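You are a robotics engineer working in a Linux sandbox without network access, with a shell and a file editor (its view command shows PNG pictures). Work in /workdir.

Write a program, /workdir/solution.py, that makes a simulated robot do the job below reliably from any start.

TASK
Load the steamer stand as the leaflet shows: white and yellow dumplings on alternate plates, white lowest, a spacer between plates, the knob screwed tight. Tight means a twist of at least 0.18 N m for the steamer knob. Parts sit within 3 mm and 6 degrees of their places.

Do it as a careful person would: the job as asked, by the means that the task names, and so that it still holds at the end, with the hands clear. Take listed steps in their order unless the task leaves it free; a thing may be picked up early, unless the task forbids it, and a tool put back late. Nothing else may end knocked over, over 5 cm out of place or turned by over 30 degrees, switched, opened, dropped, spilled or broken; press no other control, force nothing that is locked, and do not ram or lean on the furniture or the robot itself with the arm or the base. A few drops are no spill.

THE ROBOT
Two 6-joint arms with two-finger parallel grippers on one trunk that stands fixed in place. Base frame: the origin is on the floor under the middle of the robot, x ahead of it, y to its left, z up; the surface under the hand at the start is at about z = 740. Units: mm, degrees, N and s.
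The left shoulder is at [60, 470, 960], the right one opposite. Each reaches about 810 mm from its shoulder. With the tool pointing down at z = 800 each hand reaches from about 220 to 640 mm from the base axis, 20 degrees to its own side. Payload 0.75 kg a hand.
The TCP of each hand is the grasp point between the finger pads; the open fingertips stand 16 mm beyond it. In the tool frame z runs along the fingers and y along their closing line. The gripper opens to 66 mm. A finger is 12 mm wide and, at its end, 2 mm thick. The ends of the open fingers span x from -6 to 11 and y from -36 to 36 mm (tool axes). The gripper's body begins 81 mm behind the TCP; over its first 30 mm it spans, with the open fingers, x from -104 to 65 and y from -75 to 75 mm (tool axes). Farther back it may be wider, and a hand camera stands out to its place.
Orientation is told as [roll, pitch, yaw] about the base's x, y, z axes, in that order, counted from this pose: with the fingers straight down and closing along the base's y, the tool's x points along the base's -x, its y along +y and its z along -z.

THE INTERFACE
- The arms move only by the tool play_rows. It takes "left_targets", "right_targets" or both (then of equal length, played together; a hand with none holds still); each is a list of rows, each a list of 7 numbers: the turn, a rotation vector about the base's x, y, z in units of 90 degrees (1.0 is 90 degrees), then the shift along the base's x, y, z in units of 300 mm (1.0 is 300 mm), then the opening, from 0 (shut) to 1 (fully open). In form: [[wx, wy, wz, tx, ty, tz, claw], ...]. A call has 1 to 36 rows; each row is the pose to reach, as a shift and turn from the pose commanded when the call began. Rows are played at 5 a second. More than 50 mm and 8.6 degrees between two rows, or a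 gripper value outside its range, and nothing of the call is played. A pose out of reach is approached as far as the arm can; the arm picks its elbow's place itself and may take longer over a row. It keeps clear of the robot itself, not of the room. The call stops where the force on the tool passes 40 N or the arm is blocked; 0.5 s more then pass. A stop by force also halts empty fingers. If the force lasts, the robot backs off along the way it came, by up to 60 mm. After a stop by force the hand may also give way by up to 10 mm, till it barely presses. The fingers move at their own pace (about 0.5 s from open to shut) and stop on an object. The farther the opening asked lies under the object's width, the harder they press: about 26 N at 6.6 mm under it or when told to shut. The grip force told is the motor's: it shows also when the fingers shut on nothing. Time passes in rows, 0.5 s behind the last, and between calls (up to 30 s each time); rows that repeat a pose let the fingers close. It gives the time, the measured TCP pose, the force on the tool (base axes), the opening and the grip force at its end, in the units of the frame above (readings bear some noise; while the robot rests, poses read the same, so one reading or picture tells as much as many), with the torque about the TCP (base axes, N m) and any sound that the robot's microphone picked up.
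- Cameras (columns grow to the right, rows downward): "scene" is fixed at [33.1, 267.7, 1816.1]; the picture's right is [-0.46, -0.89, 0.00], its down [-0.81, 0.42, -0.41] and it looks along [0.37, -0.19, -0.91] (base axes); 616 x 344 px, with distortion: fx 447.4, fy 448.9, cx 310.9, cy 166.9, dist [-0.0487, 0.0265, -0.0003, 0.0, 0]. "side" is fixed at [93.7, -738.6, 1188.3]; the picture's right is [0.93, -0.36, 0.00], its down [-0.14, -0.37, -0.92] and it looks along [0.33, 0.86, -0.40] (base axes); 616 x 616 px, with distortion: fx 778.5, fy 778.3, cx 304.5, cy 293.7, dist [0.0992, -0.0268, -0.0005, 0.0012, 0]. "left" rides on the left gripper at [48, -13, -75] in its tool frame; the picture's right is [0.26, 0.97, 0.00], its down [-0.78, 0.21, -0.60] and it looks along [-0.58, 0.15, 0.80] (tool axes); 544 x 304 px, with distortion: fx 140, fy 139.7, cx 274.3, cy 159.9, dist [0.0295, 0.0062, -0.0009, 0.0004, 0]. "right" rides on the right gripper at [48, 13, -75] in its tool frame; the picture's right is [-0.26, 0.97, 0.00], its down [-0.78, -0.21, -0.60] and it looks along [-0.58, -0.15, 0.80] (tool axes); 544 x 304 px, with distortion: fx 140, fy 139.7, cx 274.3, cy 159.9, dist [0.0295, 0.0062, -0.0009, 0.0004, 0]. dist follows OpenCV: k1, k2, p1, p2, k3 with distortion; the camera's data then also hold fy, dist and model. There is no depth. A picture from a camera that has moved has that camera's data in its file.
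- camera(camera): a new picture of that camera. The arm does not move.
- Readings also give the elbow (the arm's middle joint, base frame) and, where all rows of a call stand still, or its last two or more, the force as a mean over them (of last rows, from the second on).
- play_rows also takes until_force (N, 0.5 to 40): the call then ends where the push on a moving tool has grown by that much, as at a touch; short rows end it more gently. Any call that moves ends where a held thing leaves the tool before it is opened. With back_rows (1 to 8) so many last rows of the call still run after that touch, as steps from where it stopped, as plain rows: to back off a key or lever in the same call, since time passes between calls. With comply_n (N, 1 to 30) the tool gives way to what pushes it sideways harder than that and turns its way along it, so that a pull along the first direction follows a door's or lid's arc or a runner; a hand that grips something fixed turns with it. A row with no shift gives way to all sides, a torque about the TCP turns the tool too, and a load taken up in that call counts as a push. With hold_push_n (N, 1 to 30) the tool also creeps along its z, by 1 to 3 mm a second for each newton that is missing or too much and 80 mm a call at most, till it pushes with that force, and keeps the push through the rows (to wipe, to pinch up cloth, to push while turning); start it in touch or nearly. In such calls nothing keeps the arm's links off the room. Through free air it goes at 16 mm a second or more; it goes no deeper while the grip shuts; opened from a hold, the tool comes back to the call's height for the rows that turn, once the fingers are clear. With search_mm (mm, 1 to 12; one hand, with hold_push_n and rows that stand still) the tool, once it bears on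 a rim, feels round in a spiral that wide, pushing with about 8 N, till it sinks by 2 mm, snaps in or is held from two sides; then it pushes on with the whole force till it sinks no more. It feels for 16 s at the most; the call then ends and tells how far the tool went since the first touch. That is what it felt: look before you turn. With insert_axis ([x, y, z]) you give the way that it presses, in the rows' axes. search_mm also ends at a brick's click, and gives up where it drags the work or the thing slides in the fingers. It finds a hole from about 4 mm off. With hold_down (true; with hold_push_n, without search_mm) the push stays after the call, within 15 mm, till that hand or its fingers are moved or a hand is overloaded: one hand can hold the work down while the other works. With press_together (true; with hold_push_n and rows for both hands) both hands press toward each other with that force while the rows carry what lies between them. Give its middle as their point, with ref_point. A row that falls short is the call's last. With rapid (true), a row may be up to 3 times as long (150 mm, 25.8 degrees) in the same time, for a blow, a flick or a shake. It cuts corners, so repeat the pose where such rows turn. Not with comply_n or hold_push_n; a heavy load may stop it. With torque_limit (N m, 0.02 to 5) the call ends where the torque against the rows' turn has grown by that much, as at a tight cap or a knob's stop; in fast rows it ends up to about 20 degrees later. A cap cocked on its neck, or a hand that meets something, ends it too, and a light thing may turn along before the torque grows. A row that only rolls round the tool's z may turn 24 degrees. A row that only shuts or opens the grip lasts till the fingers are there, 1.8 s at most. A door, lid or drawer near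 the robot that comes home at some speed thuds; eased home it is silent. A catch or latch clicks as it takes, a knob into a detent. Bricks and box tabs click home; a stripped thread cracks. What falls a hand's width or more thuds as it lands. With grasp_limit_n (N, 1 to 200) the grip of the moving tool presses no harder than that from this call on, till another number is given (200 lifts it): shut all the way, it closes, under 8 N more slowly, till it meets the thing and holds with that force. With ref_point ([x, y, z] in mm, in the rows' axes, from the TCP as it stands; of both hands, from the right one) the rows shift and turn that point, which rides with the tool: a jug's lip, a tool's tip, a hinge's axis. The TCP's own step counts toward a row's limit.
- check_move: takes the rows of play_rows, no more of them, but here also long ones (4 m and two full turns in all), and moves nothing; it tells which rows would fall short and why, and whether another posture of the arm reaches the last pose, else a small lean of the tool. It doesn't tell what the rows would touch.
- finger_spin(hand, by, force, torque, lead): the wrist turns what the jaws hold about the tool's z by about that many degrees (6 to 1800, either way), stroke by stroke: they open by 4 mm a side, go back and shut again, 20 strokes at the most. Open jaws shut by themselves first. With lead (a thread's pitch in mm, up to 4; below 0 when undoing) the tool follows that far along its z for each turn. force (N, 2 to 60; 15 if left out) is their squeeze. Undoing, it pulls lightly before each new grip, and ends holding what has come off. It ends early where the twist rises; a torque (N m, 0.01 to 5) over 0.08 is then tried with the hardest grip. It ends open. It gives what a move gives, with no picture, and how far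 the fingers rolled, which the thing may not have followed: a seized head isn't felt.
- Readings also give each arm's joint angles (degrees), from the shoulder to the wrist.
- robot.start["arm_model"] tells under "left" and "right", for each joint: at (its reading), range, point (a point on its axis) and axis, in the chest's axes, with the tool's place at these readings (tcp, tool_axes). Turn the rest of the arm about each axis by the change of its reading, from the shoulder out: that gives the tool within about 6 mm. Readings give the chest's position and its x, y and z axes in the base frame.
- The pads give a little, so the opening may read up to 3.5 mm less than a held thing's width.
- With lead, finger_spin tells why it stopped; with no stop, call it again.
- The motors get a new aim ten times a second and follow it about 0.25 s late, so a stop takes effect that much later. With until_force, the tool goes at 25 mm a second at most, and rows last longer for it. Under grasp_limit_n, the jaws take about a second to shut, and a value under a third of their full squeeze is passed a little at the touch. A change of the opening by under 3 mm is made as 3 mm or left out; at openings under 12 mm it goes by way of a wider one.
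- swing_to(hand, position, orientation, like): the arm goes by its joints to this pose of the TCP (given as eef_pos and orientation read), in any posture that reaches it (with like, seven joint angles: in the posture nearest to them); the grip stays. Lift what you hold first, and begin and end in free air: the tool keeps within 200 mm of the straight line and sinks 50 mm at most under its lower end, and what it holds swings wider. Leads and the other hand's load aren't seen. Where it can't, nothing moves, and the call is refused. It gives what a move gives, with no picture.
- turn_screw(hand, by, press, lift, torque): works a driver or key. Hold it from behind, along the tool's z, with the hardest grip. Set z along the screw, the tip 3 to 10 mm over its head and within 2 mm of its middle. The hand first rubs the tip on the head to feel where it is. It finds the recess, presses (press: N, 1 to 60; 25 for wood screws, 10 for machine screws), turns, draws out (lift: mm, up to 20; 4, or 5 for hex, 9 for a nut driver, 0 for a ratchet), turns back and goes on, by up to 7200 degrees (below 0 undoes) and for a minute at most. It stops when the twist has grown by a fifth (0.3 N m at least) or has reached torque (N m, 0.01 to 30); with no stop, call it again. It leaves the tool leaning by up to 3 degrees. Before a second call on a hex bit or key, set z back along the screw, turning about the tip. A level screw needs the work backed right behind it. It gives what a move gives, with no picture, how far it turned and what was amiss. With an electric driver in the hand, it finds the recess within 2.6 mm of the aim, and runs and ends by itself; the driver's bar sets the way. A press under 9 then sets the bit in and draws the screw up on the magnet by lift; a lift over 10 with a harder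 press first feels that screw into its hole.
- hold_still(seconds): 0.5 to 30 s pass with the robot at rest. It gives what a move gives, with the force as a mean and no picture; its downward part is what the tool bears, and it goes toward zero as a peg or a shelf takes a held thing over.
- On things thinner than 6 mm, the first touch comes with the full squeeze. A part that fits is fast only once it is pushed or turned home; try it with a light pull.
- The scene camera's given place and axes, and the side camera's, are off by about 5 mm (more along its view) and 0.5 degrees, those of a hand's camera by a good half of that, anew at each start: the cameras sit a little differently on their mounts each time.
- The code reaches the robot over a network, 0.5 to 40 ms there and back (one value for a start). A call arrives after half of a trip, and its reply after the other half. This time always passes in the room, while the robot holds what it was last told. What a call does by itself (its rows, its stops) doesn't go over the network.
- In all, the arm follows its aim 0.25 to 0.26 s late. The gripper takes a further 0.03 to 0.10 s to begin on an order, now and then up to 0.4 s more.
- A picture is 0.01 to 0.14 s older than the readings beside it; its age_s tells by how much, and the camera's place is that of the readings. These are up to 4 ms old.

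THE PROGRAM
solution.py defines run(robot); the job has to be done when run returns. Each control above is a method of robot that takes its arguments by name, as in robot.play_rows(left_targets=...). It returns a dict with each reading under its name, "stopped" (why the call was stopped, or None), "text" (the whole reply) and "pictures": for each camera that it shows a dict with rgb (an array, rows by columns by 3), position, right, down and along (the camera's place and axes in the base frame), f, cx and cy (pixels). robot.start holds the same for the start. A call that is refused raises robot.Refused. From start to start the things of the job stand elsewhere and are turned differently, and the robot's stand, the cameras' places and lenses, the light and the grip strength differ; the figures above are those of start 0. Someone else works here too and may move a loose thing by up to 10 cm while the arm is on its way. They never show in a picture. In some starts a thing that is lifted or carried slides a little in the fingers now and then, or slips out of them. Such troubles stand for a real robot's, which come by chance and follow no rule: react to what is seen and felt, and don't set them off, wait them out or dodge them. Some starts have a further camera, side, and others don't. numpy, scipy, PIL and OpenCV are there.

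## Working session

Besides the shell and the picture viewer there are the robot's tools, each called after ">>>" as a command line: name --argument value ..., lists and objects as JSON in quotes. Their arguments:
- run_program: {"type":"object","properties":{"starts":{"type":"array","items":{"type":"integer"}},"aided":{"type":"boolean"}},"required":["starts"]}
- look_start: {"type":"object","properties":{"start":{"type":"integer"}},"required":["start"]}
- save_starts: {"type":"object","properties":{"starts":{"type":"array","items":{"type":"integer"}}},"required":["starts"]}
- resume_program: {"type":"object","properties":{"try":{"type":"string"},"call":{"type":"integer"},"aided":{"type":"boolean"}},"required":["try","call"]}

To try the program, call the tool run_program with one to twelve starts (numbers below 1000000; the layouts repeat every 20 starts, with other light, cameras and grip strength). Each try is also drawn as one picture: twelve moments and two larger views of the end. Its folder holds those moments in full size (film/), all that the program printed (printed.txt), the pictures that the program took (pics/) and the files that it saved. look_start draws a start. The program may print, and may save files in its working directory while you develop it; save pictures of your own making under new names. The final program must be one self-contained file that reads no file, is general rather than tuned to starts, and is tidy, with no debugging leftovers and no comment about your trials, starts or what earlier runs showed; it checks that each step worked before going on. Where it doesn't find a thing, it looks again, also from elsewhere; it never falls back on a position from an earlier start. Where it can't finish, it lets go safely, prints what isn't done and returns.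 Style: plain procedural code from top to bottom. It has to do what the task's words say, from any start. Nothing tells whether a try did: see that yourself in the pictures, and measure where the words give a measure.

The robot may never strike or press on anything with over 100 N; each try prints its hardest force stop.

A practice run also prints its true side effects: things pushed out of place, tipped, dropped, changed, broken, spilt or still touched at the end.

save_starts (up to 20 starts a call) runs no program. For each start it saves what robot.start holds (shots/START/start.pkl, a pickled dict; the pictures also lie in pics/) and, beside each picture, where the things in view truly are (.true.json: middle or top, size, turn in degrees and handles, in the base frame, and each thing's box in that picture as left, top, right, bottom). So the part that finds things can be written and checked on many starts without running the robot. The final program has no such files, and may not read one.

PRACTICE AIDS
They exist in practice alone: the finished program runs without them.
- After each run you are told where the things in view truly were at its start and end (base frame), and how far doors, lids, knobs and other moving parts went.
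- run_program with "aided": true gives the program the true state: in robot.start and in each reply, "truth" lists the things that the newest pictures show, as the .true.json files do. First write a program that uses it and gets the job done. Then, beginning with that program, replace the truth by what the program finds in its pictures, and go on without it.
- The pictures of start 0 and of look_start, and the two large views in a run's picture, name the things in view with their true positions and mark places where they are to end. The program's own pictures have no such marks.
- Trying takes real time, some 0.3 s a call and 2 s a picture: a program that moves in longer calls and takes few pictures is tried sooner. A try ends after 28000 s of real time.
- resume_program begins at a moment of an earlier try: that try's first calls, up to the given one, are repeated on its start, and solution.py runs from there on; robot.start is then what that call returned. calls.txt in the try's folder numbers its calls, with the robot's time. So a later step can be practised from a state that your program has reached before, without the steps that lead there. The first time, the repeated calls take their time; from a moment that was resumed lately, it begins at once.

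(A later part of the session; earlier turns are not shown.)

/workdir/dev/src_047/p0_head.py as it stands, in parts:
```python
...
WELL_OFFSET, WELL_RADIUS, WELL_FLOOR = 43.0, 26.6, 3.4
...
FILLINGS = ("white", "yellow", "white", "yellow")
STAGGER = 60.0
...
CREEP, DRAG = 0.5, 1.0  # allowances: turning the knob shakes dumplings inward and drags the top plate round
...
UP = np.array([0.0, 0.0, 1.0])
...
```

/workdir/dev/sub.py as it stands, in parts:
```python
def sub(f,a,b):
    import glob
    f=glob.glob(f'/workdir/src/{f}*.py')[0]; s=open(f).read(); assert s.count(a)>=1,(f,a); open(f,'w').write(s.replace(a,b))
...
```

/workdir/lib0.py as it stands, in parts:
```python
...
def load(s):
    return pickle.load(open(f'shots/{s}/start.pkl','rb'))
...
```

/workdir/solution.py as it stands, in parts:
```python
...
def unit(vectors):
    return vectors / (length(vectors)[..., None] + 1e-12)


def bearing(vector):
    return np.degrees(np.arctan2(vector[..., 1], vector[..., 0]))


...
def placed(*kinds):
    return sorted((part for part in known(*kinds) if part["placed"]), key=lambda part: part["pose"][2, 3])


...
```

```bash
cd /workdir && sed -n 40,117p runs/047_start111/trace.txt | cut -c1-150; echo ....; grep -n -B14 -A8 "is not where it should be" runs/047_start111/trace.txt | cut -c1-170 | head -60
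```

```text
  in 130 [0.48 0.21 1.54]
  watch 131 0.81 0.81
  in 136 [0.22 0.02 1.25]
  locate 140 right plate [ 443.26 -111.36  749.22] [-0.26 -0.28] yaw -46.6 score 0.95 share 0.99 
  locate 144 right plate [ 443.13 -110.83  749.28] [-0.13  0.52] yaw -46.7 score 0.93 share 0.98 
== take spacer 146 right head 130 tilt 47
  locate 148 right spacer [ 336.04 -171.6   739.81] [0.92 0.3 ] yaw 0.0 score 0.95 share 0.78 
  width 17.7
  gauge 155 [ 0.31  0.4  -1.96] [ 0.02 -0.62  0.02] share 0.93 0.93 width 17.7
  gauge 158 [-0.24 -0.14  0.13] [-0.01 -0.49 -0.01] share 0.98 0.98 width 17.7
  watch 161 0.96 0.96
  in 162 [-0.17 -0.95  1.47]
  in 163 [ 0.45 -1.    1.11]
  watch 164 0.95 0.95
  in 168 [ 1.07 -0.04  1.31]
  locate 172 right plate [ 443.32 -110.9   749.28] [ 0.19 -0.07] yaw -46.6 score 0.94 share 0.97 
  brass 56
== take white 173 right head -80 tilt 47
  locate 176 right white [ 400.32 -388.17  743.24] [0.55 1.17] yaw -0.0 score 0.57 share 0.55 
  width 30.0
  gauge 183 [ 0.36 -0.45  2.57] [-0.02 -0.05 -0.02] share 0.55 0.66 width 30.0
  gauge 187 [-0.17  0.37  0.47] [0.01 0.03 0.01] share 0.70 0.70 width 30.0
  locate 187 right plate [ 443.98 -111.46  749.39] [ 0.66 -0.56] yaw -46.6 score 0.63 share 0.89 
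  set down [ 0.14 -0.26  0.21]
  locate 197 right plate [ 443.43 -111.4   749.35] [-0.55  0.06] yaw -46.6 score 0.85 share 0.89 
  locate 197 right white [454.42 -70.01 752.74] [-1.44 -0.28] yaw 60.0 score 0.95 share 1.00 
  off by [-1.44 -0.28]
== take white 198 right head -20 tilt 47
  locate 201 right white [454.94 -69.93 752.75] [0.52 0.07] yaw 60.0 score 0.94 share 0.99 
  width 29.4
  gauge 209 [-0.03  0.22  2.32] [ 0.01 -0.03  0.01] share 0.62 0.64 width 29.2
  gauge 211 [-0.28  0.1   0.62] [0.01 0.01 0.01] share 0.60 0.60 width 29.2
  locate 211 right plate [ 443.56 -111.27  749.34] [0.13 0.13] yaw -46.6 score 0.65 share 0.87 
  set down [ 0.48 -0.22  1.4 ]
  locate 223 right plate [ 443.52 -111.23  749.36] [-0.03  0.04] yaw -46.7 score 0.85 share 0.89 
  locate 223 right white [454.58 -69.03 752.74] [-1.42  0.53] yaw 59.9 score 0.94 share 1.00 
  off by [-1.42  0.53]
== take white 224 right head -20 tilt 47
  locate 227 right white [454.88 -69.1  752.74] [ 0.3  -0.07] yaw 59.9 score 0.94 share 1.00 
  width 29.5
  gauge 233 [ 0.05 -0.36  1.58] [-0.03 -0.03 -0.03] share 0.54 0.58 width 29.5
  gauge 235 [-0.14  0.55  1.1 ] [0.02 0.01 0.03] share 0.70 0.70 width 29.5
  locate 235 right plate [ 443.7  -111.31  749.38] [ 0.17 -0.07] yaw -46.7 score 0.65 share 0.89 
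  set down [0.04 0.06 1.42]
  locate 244 right plate [ 443.58 -111.17  749.46] [-0.12  0.14] yaw -46.7 score 0.86 share 0.89 
  locate 244 right white [454.24 -69.21 752.74] [-1.81  0.28] yaw 60.0 score 0.95 share 1.00 
  off by [-1.81  0.28]
== take white 245 right head -20 tilt 47
  locate 248 right white [454.48 -69.53 752.74] [ 0.24 -0.31] yaw 60.0 score 0.95 share 0.99 
  width 28.9
  gauge 256 [-0.27  0.44  2.04] [ 0.02 -0.02  0.02] share 0.64 0.67 width 29.1
  gauge 260 [-0.41 -0.31  0.64] [-0.02  0.   -0.02] share 0.67 0.67 width 29.1
  locate 260 right plate [ 443.76 -111.57  749.47] [ 0.18 -0.4 ] yaw -46.6 score 0.60 share 0.87 
  set down [-0.16 -0.88 -0.29]
  locate 274 right plate [ 443.62 -111.02  749.29] [-0.14  0.55] yaw -46.7 score 0.85 share 0.89 
  locate 274 right white [454.2  -70.26 752.74] [-1.9  -0.91] yaw 60.0 score 0.94 share 0.99 
  off by [-1.9  -0.91]
== take white 275 right head -20 tilt 47
  locate 278 right white [454.37 -70.65 752.75] [ 0.17 -0.39] yaw 60.0 score 0.93 share 1.00 
  width 29.7
  gauge 284 [ 0.52 -1.27  0.62] [-0.04 -0.03 -0.05] share 0.76 0.69 width 29.5
  gauge 288 [-0.69  0.45  1.29] [-0.   -0.02 -0.01] share 0.65 0.65 width 29.5
  locate 288 right plate [ 443.67 -111.53  749.3 ] [ 0.05 -0.51] yaw -46.6 score 0.63 share 0.89 
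  set down [-0.15  0.3   0.71]
  locate 300 right plate [ 443.65 -111.46  749.41] [-0.02  0.07] yaw -46.7 score 0.85 share 0.93 
  locate 300 right white [453.94 -70.42 752.74] [-2.22 -0.62] yaw 60.0 score 0.94 share 1.00 
  off by [-2.22 -0.62]
== take white 301 right head -20 tilt 47
  locate 304 right white [454.16 -70.51 752.74] [ 0.23 -0.08] yaw 60.0 score 0.95 share 0.97 
  width 30.0
  gauge 311 [-0.07 -0.19  1.23] [-0.01 -0.02 -0.01] share 0.67 0.65 width 30.0
  gauge 313 [ 0.17 -0.74 -0.42] [-0.03 -0.   -0.03] share 0.65 0.60 width 30.0
  locate 313 right plate [ 443.74 -111.37  749.45] [0.08 0.09] yaw -46.3 score 0.61 share 0.89 
  set down [0.38 0.72 2.44]
  locate 325 right plate [ 443.4  -111.47  749.38] [-0.34 -0.1 ] yaw -46.4 score 0.84 share 0.93 
  locate 325 right white [454.43 -70.   752.74] [-1.25 -0.26] yaw 60.3 score 0.95 share 1.00 
  off by [-1.25 -0.26]
Mishap: the dumpling does not stay in the middle of its well.
....
177-  locate 465 right plate [ 442.86 -110.95  791.28] [ 0.08 -0.26] yaw 13.5 score 0.97 share 1.00 
178-  brass 62
179-== take yellow 466 right head 90 tilt 42
180-  locate 467 right yellow [ 506.51 -343.01  743.79] [0.51 0.19] yaw -0.0 score 0.96 share 1.00 
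181-  width 27.8
182-  gauge 476 [ 1.6  -0.27 -0.1 ] [-0.02  0.02 -0.01] share 0.61 0.61 width 28.3
183-  gauge 478 [-0.02 -0.29  0.11] [-0.02  0.02 -0.02] share 0.60 0.60 width 28.3
184-  locate 478 right plate [ 443.18 -110.81  791.49] [0.31 0.14] yaw 13.4 score 0.52 share 0.76 
185-  set down [ 0.16 -0.34  1.47]
186-  locate 489 right plate [ 443.27 -110.83  791.54] [ 0.1  -0.02] yaw 13.5 score 0.84 share 0.88 
187-  locate 489 right yellow [ 485.98 -100.69  794.76] [0.4 0. ] yaw 20.0 score 0.94 share 1.00 
188-  off by [0.4 0. ]
189-== take yellow 490 right head -70 tilt 30
190-  locate 493 right yellow [ 451.05 -363.96  743.67] [-0.25  2.88] yaw -0.0 score 0.04 share 0.09 
191:Mishap: the yellow dumpling is not where it should be.
192-  locate 504 right yellow [ 473.35 -419.08  743.84] [ 0.05 -0.14] yaw -0.0 score 0.96 share 1.00 
193-  locate 504 right yellow [ 527.62 -397.79  743.65] [0.1  0.18] yaw 0.0 score 0.95 share 1.00 
194-  locate 504 right white [ 369.48 -464.67  743.65] [-0.92  0.13] yaw -0.0 score 0.79 share 0.81 
195-  locate 504 right white [ 442.   -493.85  743.31] [0.01 0.15] yaw -0.0 score 0.76 share 0.89 
196-  find yellow (414,-406,756)0.96L3 (414,-406,756)0.96L4 (414,-406,756)0.96L3
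197-  examine 512 yellow 4 [ 415.16 -406.57  741.95] 743.6 [ 415.21 -406.56  755.68] lean 0 head -4 best 1.76 up 1.76 score 0.92
198-== take yellow 513 right head -90 tilt 30
199-  locate 514 right yellow [ 415.19 -406.97  742.69] [-0.02 -0.41] yaw -0.0 score 0.95 share 1.00 
```

```bash
cd /workdir && cat src/p7_skills.py
```

```text
# ---------------------------------------------------------- handling parts

def gauge(hand, view):
    """Measure how the held part sits in the fingers."""
    arm = STATE[hand]
    kind, grip = arm["holds"]["kind"], arm["grip"]
    local = dict(view, pose=np.linalg.inv(tool_pose(hand, view["joints"])) @ view["pose"])
    shifts = grid(9, 1.5).reshape(-1, 3)[:, [0, 2, 1]]
    angles = (0, -5, 5, -10, 10) if kind == "plate" else (0,)
    poses = [frame([0, 0, 0], about(1, pitch)) @ grip @ frame([0, 0, 0], about(2, yaw))
             for pitch in angles for yaw in angles]
    scores = np.array([match(local, kind, pose, shifts) for pose in poses]) - 0.02 * length(shifts)
    i, j = np.unravel_index(scores.argmax(), scores.shape)
    spread = [3, 3, 3, 4, 4, 4] if kind == "plate" else [2, 1, 2, 0.5, 0.5 if kind in SOFT else 3, 0.5]
    fits = [fit([local], kind, guess, spread, (4, 3, 2, 1.5)) for guess in (grip, shifted(poses[i], shifts[j]))]
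    found = fits[int(fits[1]["share"] > fits[0]["share"] + 0.1)]
    print("  gauge", len(LOG) - 1, found["pose"][:3, 3] - grip[:3, 3], turn_vector(found["pose"][:3, :3] @ grip[:3, :3].T), "share %.2f %.2f" % (fits[0]["share"], fits[1]["share"]), "width", arm["width"])  # DEBUG
    if found["share"] > 0.4:
        arm["grip"] = found["pose"]
    arm["holds"]["pose"] = tool_pose(hand) @ arm["grip"]


def seize(part, goals, rise, tilts=TILTS, hands=HANDS):
    """Shut a hand on a part so that it can be brought to one of these goals. Gives that hand."""
    kind = part["kind"]
    STATE["busy"] = part
    for _ in range(4):
        hand, grasp = plan(part, grasps(part, tilts), goals, rise, hands)[:2]
        require(hand, f"no hand gets at the {NAME[kind]}")
        print("== take", kind, len(LOG), hand, "head %.0f tilt %.0f" % (bearing(np.cross(UP, grasp[:3, 1])), np.degrees(np.arcsin(grasp[2, 0]))))  # DEBUG
        arm, before = STATE[hand], part["pose"]
        park(OTHER[hand])
        above, opening = shifted(grasp, headroom(part) * UP), room_at(hand, kind, grasp, obstacles(part))[0]
        travel(hand, above, opening)
        view = look(hand)
        if washed_out(view, part):
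            examine(part)
            park(OTHER[hand])
            travel(hand, above, opening)
        else:
            confirm(part, [view])
        grasp = part["pose"] @ np.linalg.inv(before) @ grasp
        if apart(before, part["pose"]) < 5 and length(turn_vector(part["pose"][:3, :3] @ before[:3, :3].T)) < 10:
            break
    else:
        raise RuntimeError(f"the {NAME[kind]} cannot be made out")
    descend(hand, grasp, (22, 8, 0), leeway=10 * (kind == "stand"))
    set_opening(hand, 0, 3, grasp_limit_n=SQUEEZE.get(kind, 200))
    print("  width", arm["width"])  # DEBUG
    gripped = 0.72 < arm["width"] / GRIP_WIDTH[kind] < 1.15 + 0.1 * skew(part, grasp)
    require(gripped, f"the fingers missed the {NAME[kind]}")
    grip = np.linalg.inv(tool_pose(hand)) @ part["pose"]
    grip[1, 3] -= apply(grip, MIDDLE[kind] * UP)[1]
    arm.update(holds=part, grip=grip, source=(tool_pose(hand), part["pose"]))
    return hand


def take(part, goals, rise, tilts=TILTS, hands=HANDS):
    hand = seize(part, goals, rise, tilts, hands)
    part["placed"] = False
    STATE[hand]["load"] = WEIGHT.get(part["kind"], 0.0)
    glide(hand, shifted(tool_pose(hand), HOVER * UP))
    gauge(hand, look(hand))
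    return hand


def holding_at(hand, goal):
    """The tool pose at which the held part has this pose."""
    return goal @ np.linalg.inv(STATE[hand]["grip"])


def carry(hand, goals, rise):
    """Bring the held part over the best of its goals. Gives that goal and the view from there."""
    part = STATE[hand]["holds"]
    goal = plan(part, tool_pose(hand)[None], goals, rise, [hand])[2]
    require(goal is not None, f"the {NAME[part['kind']]} sits too badly in the fingers")
    travel(hand, shifted(holding_at(hand, goal), rise * UP))
    view = look(hand)
    gauge(hand, view)
    return goal, view


def let_go(hand, goal):
    arm, pose = STATE[hand], tool_pose(hand)
    part = arm["holds"]
    part["pose"] = goal
    arm.update(holds=None, load=0.0)
    if part["kind"] in SOFT:
        # A plate turns at the least touch, so the fingers open wide only above the wall of its well.
        set_opening(hand, GRIP_WIDTH[part["kind"]] + 4, 3)
        glide(hand, shifted(pose, 6 * UP), 3)
    set_opening(hand, room_at(hand, part["kind"], pose, obstacles(part))[0], 3)
    glide(hand, shifted(pose, max(headroom(part), HOVER) * UP), 25)


def set_down(hand, goals):
    """Bring the held part onto the best of its goals, let it go and see where it has come to rest."""
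    arm, before = STATE[hand], deck()["pose"]
    part = arm["holds"]
    goal, view = carry(hand, goals, HOVER)
    on_stand = apart(goal, before) < PLATE_RADIUS
    if on_stand:
        confirm(deck(), [view])
        goal = deck()["pose"] @ np.linalg.inv(before) @ goal
    place = holding_at(hand, goal)
    descend(hand, place, (20, 6), 0.9)
    arm["load"] = 0.0
    if on_stand:
        descend(hand, place, (1,), 0.6, 0.7)
    else:
        glide(hand, place, 4, free=False)
    print("  set down", (tool_pose(hand) - place)[:3, 3])  # DEBUG
    let_go(hand, goal)
    view = look(hand)
    if on_stand:
        confirm(deck(), [view])
    confirm(part, [view])


def free_spots(part, keep_clear=(), hands=HANDS):
    """Some places on the bare table with room round this part, the nearest and handiest first."""
    spots = (np.r_[STATE["table"].mean((0, 1)), TABLE] + grid(750, 10)).reshape(-1, 3)
    spots = spots[inside(STATE["table"], spots) > 0]
    radius = RADIUS[part["kind"]]
    room = np.minimum(-inside(STATE["tray"], spots), inside(STATE["table"], spots) + 15) - radius
    for other in [*STATE["parts"], *keep_clear]:
        if other is not part:
            extent = PLATE_RADIUS + 25 if other["kind"] == "stand" else RADIUS[other["kind"]]
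            room = np.minimum(room, length((spots - middle(other))[:, :2]) - radius - extent)
    reaches = [from_shoulder(hand, spots) for hand in hands]
    if len(hands) == 1 or lean(part["pose"]) > 20:
        too_far = np.min(reaches, axis=0) - UPRIGHT_REACH + 20
    else:
        too_far = np.max(reaches, axis=0) - LEANING_REACH + 50
    costs = length(spots - middle(part)) + 12 * np.maximum(35 - room, 0) + 2 * np.maximum(too_far, 0)
    for pose in STATE["failed"]:
        costs += 100 * (apart(frame(spots), pose) < 40)
    roomy = room > np.clip(room.max() - 5, 0, 12)
    spots, chosen = spots[roomy][np.argsort(costs[roomy])], []
    while len(spots) and len(chosen) < 8:
        chosen.append(spots[0])
        spots = spots[length(spots - spots[0]) > 20 + 8 * len(chosen)]
    return chosen


def inside(polygon, spots):
    return np.array([cv2.pointPolygonTest(polygon, (float(x), float(y)), True) for x, y, _ in spots])


def put_aside(hand):
    """Set the held part on a free spot or, failing that, back where it was taken from."""
    part = STATE[hand]["holds"]
    axes = part["pose"][:3, :3] if lean(part["pose"]) > 20 else np.eye(3)
    for spot in free_spots(part) + free_spots(part, hands=[hand]):
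        goals = resting(part["kind"], spot, about(2, YAWS) @ axes)
        if plan(part, tool_pose(hand)[None], goals, HOVER, [hand])[0]:
            set_down(hand, goals)
            return
    grasp, pose = STATE[hand]["source"]
    droop = pose[2, 3] - apply(grasp @ STATE[hand]["grip"], part_points(part))[:, 2].min()
    travel(hand, shifted(grasp, HOVER * UP))
    glide(hand, shifted(grasp, max(droop * (lean(pose) < 20), 2) * UP), 6, free=False)
    let_go(hand, pose)


def move(part, spots, axes):
    """Put a part down, with one of these sets of axes, at the first spot to which a hand brings it with ease."""
    require(spots, "the table has no free spot")
    ways = []
    for spot in spots:
        goals = resting(part["kind"], spot, axes)
        ways.append((plan(part, grasps(part, ANY_TILTS), goals, HOVER)[3] + 0.2 * len(ways), len(ways), goals))
        if ways[-1][0] < 4:
            break
    cost, _, goals = min(ways)
    if cost < np.inf:
        set_down(take(part, goals, HOVER, ANY_TILTS), goals)
    return cost < np.inf


def rightings(part):
    """Sets of axes toward upright to which one grip may turn a part, the widest turn first."""
    axes = part["pose"][:3, :3]
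    angles = {min(lean(axes), most) for most in (92, 105 if part["kind"] in SOFT else 92)}
    return [about(2, YAWS) @ turn(angle * toward(bearing(axes[:, 2]) - 90)) @ axes for angle in sorted(angles)[::-1]]


def lay_handy(part, keep_clear):
    """Lay a fallen part down elsewhere, turned so that it can be righted from there."""
    for hand in sorted(HANDS, key=lambda hand: from_shoulder(hand, middle(part))):
        for spot in free_spots(part, keep_clear, [hand])[:5]:
            poses = resting(part["kind"], spot, about(2, YAWS[::2]) @ part["pose"][:3, :3])
            if plan(part, grasps(part, ANY_TILTS), poses, HOVER)[0]:
                goals = resting(part["kind"], spot, rightings(part)[-1])
                costs = np.array([plan(there, grasps(there, ANY_TILTS), goals, HOVER, [hand])[3]
                                  for there in (supposed(part, pose) for pose in poses)])
                if costs.min() < 7 and move(part, [spot], poses[costs < costs.min() + 0.7, :3, :3]):
                    return True
    return False


def stand_up(part, keep_clear=()):
    """Set a small part upright on a free spot, laying it down in between where one grip won't do."""
    for _ in range(6):
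        STATE["busy"] = part
        spots, axes = free_spots(part, keep_clear), part["pose"][:3, :3]
        if (any(move(part, spots, goal) for goal in rightings(part))
                or lean(axes) > 20 and (lay_handy(part, keep_clear) or move(part, spots, about(2, YAWS) @ axes))):
            if part["kind"] in SOFT and lean(axes) > 20:
                examine(part)
            if lean(part["pose"]) < 20:
                return
        else:
            make_room(part)
    raise RuntimeError(f"the {NAME[part['kind']]} could not be set upright")


def hand_over(part, goals, rise, tilts, hands):
    """Bring a part to where a hand that gets at its goals can take it: into an empty well or onto the table.

    If no hand gets it there in one go, it changes hands on the way.
    """
    there, axes, handy = supposed(part, goals[0]), about(2, YAWS), []
    hand = plan(there, grasps(there, tilts), goals[:1], rise, hands)[0]
    require(hand, f"no hand gets at the place for the {NAME[part['kind']]}")
    wells = [well_seats(well)[0, :3, 3] for well in well_centres()
             if part["kind"] in SOFT and not any(in_well(other, well, 30) for other in lying_on(deck()))]
    spots = free_spots(part, hands=[hand])
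    for spot in sorted(wells, key=lambda spot: length(spot - middle(part))) + spots:
        there = supposed(part, frame(spot))
        if plan(there, grasps(there, tilts), goals, rise, hands)[0]:
            handy.append(spot)
            if move(part, [spot], axes):
                return
    for spot in spots + free_spots(part) if handy else ():
        there = supposed(part, frame(spot))
        if plan(there, grasps(there, ANY_TILTS), frame(handy[0], axes), HOVER)[0] and move(part, [spot], axes):
            move(part, handy, axes)
            return


def ready(kind, goals, rise, tilts=TILTS, hands=HANDS):
    """A loose part of this kind near the goals, upright and where it can be taken."""
    parts = sorted(loose(kind), key=lambda part: apart(part["pose"], goals[0]))
    require(parts, f"no {NAME[kind]} is in sight")
    costs = []
    for part in parts[:3]:
        if lean(part["pose"]) > 20:
            stand_up(part)
        costs.append(plan(part, grasps(part, tilts), goals, rise, hands)[3])
        if costs[-1] < 1.5 or apart(part["pose"], deck()["pose"]) < PLATE_RADIUS:
            break
    if min(costs) == np.inf:
        hand_over(parts[0], goals, rise, tilts, hands)
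    return parts[np.argmin(costs)]


def feel_round(radius, count):
    """Level offsets to try one after the other: none at first, then ever wider ones."""
    return radius * np.linspace(0, 1, count)[:, None] ** 0.5 * toward(137.5 * np.arange(count))


def sinks(hand, pose):
    """Lower the tool gently to this pose. Tells whether it got there."""
    miss = glide(hand, pose, 4, free=False)
    print("  in", len(LOG) - 1, miss)  # DEBUG
    return miss[2] < 4


def enter(hand, mouth):
    """Ease the held part over the rod's thin end and then over the shoulder below that."""
    if not sinks(hand, shifted(mouth, -7 * UP)):
        return False
    for aside in feel_round(1.5, 5):
        if aside.any():
            glide(hand, shifted(mouth, aside - 4 * UP), 4, free=False)
        if sinks(hand, shifted(mouth, aside - 16 * UP)):
            return True
    return False


def thread(hand, goal, watch):
    """Lower the held part over the rod to its seat, feeling round for the rod if need be."""
    part = STATE[hand]["holds"]
    entry = TABLE + ROD_TOP - goal[2, 3]
    for aside in feel_round(3.5, 12):
        mouth = holding_at(hand, shifted(goal, aside + entry * UP))
        descend(hand, mouth, (12, 5), 0.8)
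        watch_stand(watch)
        if enter(hand, mouth):
            break
        glide(hand, shifted(mouth, 16 * UP))
        gauge(hand, look(hand))
    else:
        raise RuntimeError(f"the {part['kind']} does not go onto the rod")
    watch_stand(watch)
    place = holding_at(hand, goal)
    for height in np.linspace(entry - 16, 5, int(entry / 50) + 2)[1:] if entry > 25 else ():
        require(glide(hand, shifted(place, height * UP), 10)[2] < 6, f"the {part['kind']} jams on the rod")
    if not sinks(hand, place):
        # From a little above its seat a part slides home by itself.
        above = glide(hand, shifted(place, -2 * UP), 4, free=False)[2]
        require(above < 11, f"the {part['kind']} does not reach its seat")
    part["placed"] = True
    let_go(hand, goal)


def inspect(hand):
    """A picture with the fingers out of the way, in which the stand is measured."""
    if STATE[hand]["width"] < FULL_OPENING - 3:
        set_opening(hand, FULL_OPENING)
    view = look(hand)
    confirm(deck(), [view])
    return view
```

```bash
cd /workdir && cat dev/o2.py; python - <<'E'
import pickle,numpy as np
np.set_printoptions(suppress=True,precision=2,linewidth=200)
T=pickle.load(open('/tmp/o2_047_start111.pkl','rb'))
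last={}
for r in T:
    if r[2]<345 and (r[:2] not in last or np.abs(last[r[:2]]-np.array(r[3])).max()>0.15):
        print(r[:3],np.array(r[3])); last[r[:2]]=np.array(r[3])
E
python dev/o4.py 047 | tail -15
```

```text
"""truth series of each seated dumpling relative to its plate"""
import sys,pickle,numpy as np
run=sys.argv[1]
L=pickle.load(open(f'/workdir/runs/{run}/log.pkl','rb'))
rec=[];names={}
for i,(name,kw,r,st) in enumerate(L):
    T=r.get('truth')
    if name!='camera' or not T: continue
    if isinstance(T,dict): T=T.get('things',T)
    for t in T: names[t['name']]=t
    P=[t for t in T if t['name']=='steamer plate']
    for d in T:
        if 'dumpling' not in d['name']: continue
        for p in P:
            e=np.subtract(d['centre'],p['centre'])
            if abs(e[2]-5)<=1 and 35<np.hypot(*e[:2])<51 and p['centre'][2]>760:
                a=np.radians(p['yaw']+90+120*np.arange(3)); W=43*np.c_[np.cos(a),np.sin(a)]
                k=np.linalg.norm(e[:2]-W,axis=1).argmin(); x=e[:2]-W[k]
                held=any(st[h]['holds'] and st[h]['holds']['kind'] in('white','yellow') for h in('left','right'))
                rec.append((round((p['centre'][2]-763)/42),k,i,np.array([x@[np.cos(a[k]),np.sin(a[k])],x@[-np.sin(a[k]),np.cos(a[k])]]),np.degrees(a[k])%360,d['tilt'],p['tilt'],tuple(p['centre'][:2])+(p['yaw'],)))
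pickle.dump(rec,open(f'/tmp/o2_{run}.pkl','wb'))
if len(sys.argv)>2: print(len(T)); [print(v) for k,v in names.items() if 'knob' in k or 'dumpl' in k]
(0, np.int64(1), 197) [-0.83  1.69]
(0, np.int64(1), 223) [1.37 1.28]
(0, np.int64(1), 244) [0.41 1.  ]
(0, np.int64(1), 274) [-0.56  0.73]
(0, np.int64(1), 325) [0.41 1.  ]
first 72 off [ 0.11 -0.16] [0.67 0.72] miss [-0.01 -0.06] [0.48 0.5 ] z 0.85 0.77 off-miss [0.52 0.56] share<1.3,1.8 0.85 0.93
    0 [1,miss,z,tilt,prev,gauge xyz] [ 0.19  0.85 -0.07 -0.1   0.   -0.05 -0.12 -0.03] rest 0.51
    1 [1,miss,z,tilt,prev,gauge xyz] [ 0.03  0.88 -0.11 -0.01 -0.   -0.08  0.53 -0.09] rest 0.45
again 20 off [-0.46  0.06] [0.92 1.07] miss [ 0.07 -0.09] [0.45 0.58] z 1.11 0.96 off-miss [0.83 0.96] share<1.3,1.8 0.4 0.8
    0 [1,miss,z,tilt,prev,gauge xyz] [-0.77  1.19  0.13 -0.04  0.08 -0.88  0.14 -0.35] rest 0.47
    1 [1,miss,z,tilt,prev,gauge xyz] [-0.43  1.24  0.14 -0.51  0.13  0.03  0.9   0.26] rest 0.29
```

```bash
cd /workdir && python - <<'E'
import sys
sys.path.insert(0,'dev')
from sub import sub
sub('p0',"CREEP, DRAG = 0.5, 1.0  # allowances: turning the knob shakes dumplings inward and drags the top plate round\n","")
sub('p3',"well + CREEP * unit(well) + WELL_FLOOR * UP","well + WELL_FLOOR * UP")
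sub('p8',"""    lead = DRAG * (level == len(FILLINGS) - 1)
    return bearing(placed("plate")[0]["pose"][:3, 0]) + lead + STAGGER""","""    return bearing(placed("plate")[0]["pose"][:3, 0]) + STAGGER""")
sub('p8',"(1.4, 1.4, 1.4, 1.7, 2.0, 2.3)","(1.5, 1.5, 1.6, 1.8, 2.1, 2.3)")
E
python final.py && python /tmp/unused.py; awk 'length>120' solution.py; wc solution.py; grep -n "DEBUG\|LOG\|DRAG\|CREEP" solution.py; cp -r src dev/src_048; cp solution.py dev/solution_048.py; cat src/p0_head.py
```

```text
 2057 12236 96220 solution.py
"""Load the dumpling steamer as its leaflet shows.

The arms first calibrate themselves on the plates. Every part is then found in
a hand camera, taken, measured in the fingers, put in its place and looked at
again. Lengths are in mm, angles in degrees, poses are 4 x 4 matrices in the
base frame, and the pose of a part is that of the middle of its foot.
"""
from functools import lru_cache

import cv2
import numpy as np
from scipy.ndimage import map_coordinates, maximum_filter
from scipy.spatial.transform import Rotation

# The robot.
HANDS = ("left", "right")
SIDE = {"left": 1, "right": -1}
OTHER = {"left": "right", "right": "left"}
UPPER_ARM, FOREARM, WRIST_TO_TCP = 305.9, 300.0, 199.7
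FULL_OPENING = 66.0
JOINT_LOW = np.array([-120, -70, 26, -165, 14, -170])
JOINT_HIGH = np.array([120, 64, 166, 165, 120, 170])
PARKED = np.array([12, -5, 105, 0, 80, -75])
SAG = np.array([0, 0.184, 0.077, 0.19, 0.3, 0])  # degrees for each N m
DEAD_BAND = np.array([0.1, 0.5, 0.37, 0.12, 0.18, 0.09])
BAND_GROWTH = np.array([0, 0.081, 0, 0, 0, 0])
PLATFORM_EDGE, WIDE = 177.0, 1e5
# The platform, the trunk and the arms' bases as upright cylinders: x, y, radius and top.
BODY = np.array([(-WIDE, 0, WIDE + PLATFORM_EDGE, 835), (0, 0, 130, 2000), (60, 470, 110, 1010), (60, -470, 110, 1010)])
UPRIGHT_REACH, LEANING_REACH = 535.0, 690.0  # from the shoulder, at the height of the rod's top
FIRST_REACH = 520.0  # how far ahead the hands go before the parts are found
# How far joint angles, camera mount and arm base may be off their readings.
ERROR_SPREAD = np.array([0.7, 0.7, 0.7, 4, 3, 4, 2, 2, 4, 0.4, 0.4, 0.4, 2, 2, 1, 0.3, 0.3, 0.3])
CAMERA_SIGHT = np.array([-0.5, 0.0, 0.866])
# The left gripper's rail, its carriages, the hand camera, a second camera's housing and the motor.
GRIPPER_BOXES = [((-20, -75, -103), (20, 75, -77)), ((20, -30, -103), (30, 30, -77)),
                 ((42, -25, -93), (65, -3, -71)), ((-106, -21, -150), (-30, 21, -104)),
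                 ((-37, -32, -220), (30, 32, -103))]
# Sections of a finger: z, its span in x, its span in y beyond the half opening.
FINGER = [(16, (-4, 8.5), (0.5, 3)), (-12, (-14, 15), (1, 12)), (-38, (-23, 22), (2, 22)),
          (-47, (-27, 28), (2, 25)), (-58, (-27, 27), (3, 26)), (-76, (-17, 16), (3, 26))]

# The parts. A profile lists (radius, height) from the foot to the top.
TABLE = 740.0
TABLE_MARGIN = 20.0  # how far the table goes on beyond the outermost parts, at the least
CLUTTER_GAP, CLUTTER_TOP = 30.0, 90.0  # room left for whatever stands to either side of the parts
TRAY_FLOOR, TRAY_RIM, TRAY_MARGIN = 3.6, 14.0, 40.0
PLATE_FLAT, PLATE_TOP, PLATE_RADIUS = 14.0, 29.0, 75.5
WELL_OFFSET, WELL_RADIUS, WELL_FLOOR = 43.0, 26.6, 3.4
ROD_TOP = 173.0
FIRST_SEAT, PITCH, KNOB_SEAT = 9.3, 42.0, 170.0
FILLINGS = ("white", "yellow", "white", "yellow")
STAGGER = 60.0
TIGHT = 0.18  # N m
DUMPLING = [(12, 0), (15.5, 5), (16.7, 10), (16.4, 16), (12.2, 22), (5.2, 27), (3, 29), (1, 31)]
PROFILE = {
    "stand": [(66, 0), (66, 7.3), (10, 7.3), (10, 15), (4, 15), (4, 165), (3.2, 165), (3.2, ROD_TOP)],
    "spacer": [(9, 0), (9, 20)],
    "knob": [(9, 0), (9, 11), (13.5, 21), (13.5, 32.5), (12.5, 34)],
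    "white": DUMPLING,
    "yellow": DUMPLING,
}
# The mouths of a bore: radius, height, and whether they face up or down.
BORES = {"spacer": [(4.8, 20, 1), (4.8, 0, -1)]}
# How much a step in brightness and a step in gold count toward a part's edge.
CONTRAST = {"plate": (1, 0), "stand": (1, 0), "white": (1, 4), "yellow": (0, 1), "spacer": (0.5, 1)}
TUMBLED = (45, 68, 91, 112, 133, 156, 180)
STABLE = {0: 0.09, 91: 0.06, 133: 0.06}  # the likeliest leans, and by how much they are favoured
RESTING_LEANS = {"spacer": (90,), "knob": (78, 90, 180), "white": TUMBLED, "yellow": TUMBLED}
COUNT = {"plate": 4, "stand": 1, "yellow": 6, "knob": 1, "spacer": 3, "white": 6}
NAME = {**dict(zip(COUNT, COUNT)), "white": "white dumpling", "yellow": "yellow dumpling"}
MIDDLE = {"plate": PLATE_FLAT, "stand": 6, "yellow": 13, "white": 13, "spacer": 10, "knob": 26}
RADIUS = {"plate": PLATE_RADIUS, "stand": 66, "yellow": 17, "white": 17, "spacer": 9, "knob": 13.5}
FLAT = ("plate", "stand")
SOFT = ("white", "yellow")
GOLDEN = ("spacer", "yellow")
WEIGHT = {"plate": 1.5}
GRIP_WIDTH = {"plate": 18, "stand": 8, "yellow": 33, "white": 33, "spacer": 18, "knob": 27}
GAPE = {"plate": 32, "stand": 32, "yellow": 42, "white": 42, "spacer": 32, "knob": 42}
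TIP_HEIGHT = {"plate": 16.5, "stand": 65, "yellow": 8.5, "white": 8.5, "spacer": 4, "knob": 14}
SQUEEZE = {"yellow": 3.5, "white": 3.5}
TILTS = np.array([0, 10, 20, 30, 37, 42, 47])
ANY_TILTS = np.r_[-50:0:10, TILTS]
FAR_TILTS = np.arange(47, 67, 3)
YAWS = np.arange(0, 360, 10)
ATTEMPTS = 9
HELD_UP = 16.0  # N; the joints' friction alone reads less
HOVER = 45.0
STAND_ROOM = {"spacer": 112.0, "knob": 128.0}
LOW_STACK = 2  # plates; a taller stack tips if the stand is slid by its top
KNOB_GRIP, KNOB_PRESS, STROKE_END = 195.0, 9.0, 155.0
# Views over a hand's half of the table: x, y, turn of the hand and its tilt.
SWEEP = [(400, 60, 20, 30), (380, 200, 70, 30), (380, 380, 120, 15), (380, 200, 180, 0),
         (350, 30, 230, 15), (400, 100, 290, 30), (430, 350, 340, 30)]
UP = np.array([0.0, 0.0, 1.0])

# What is known at the moment: the robot, its arms, the calibration, the parts.
STATE = {}
```

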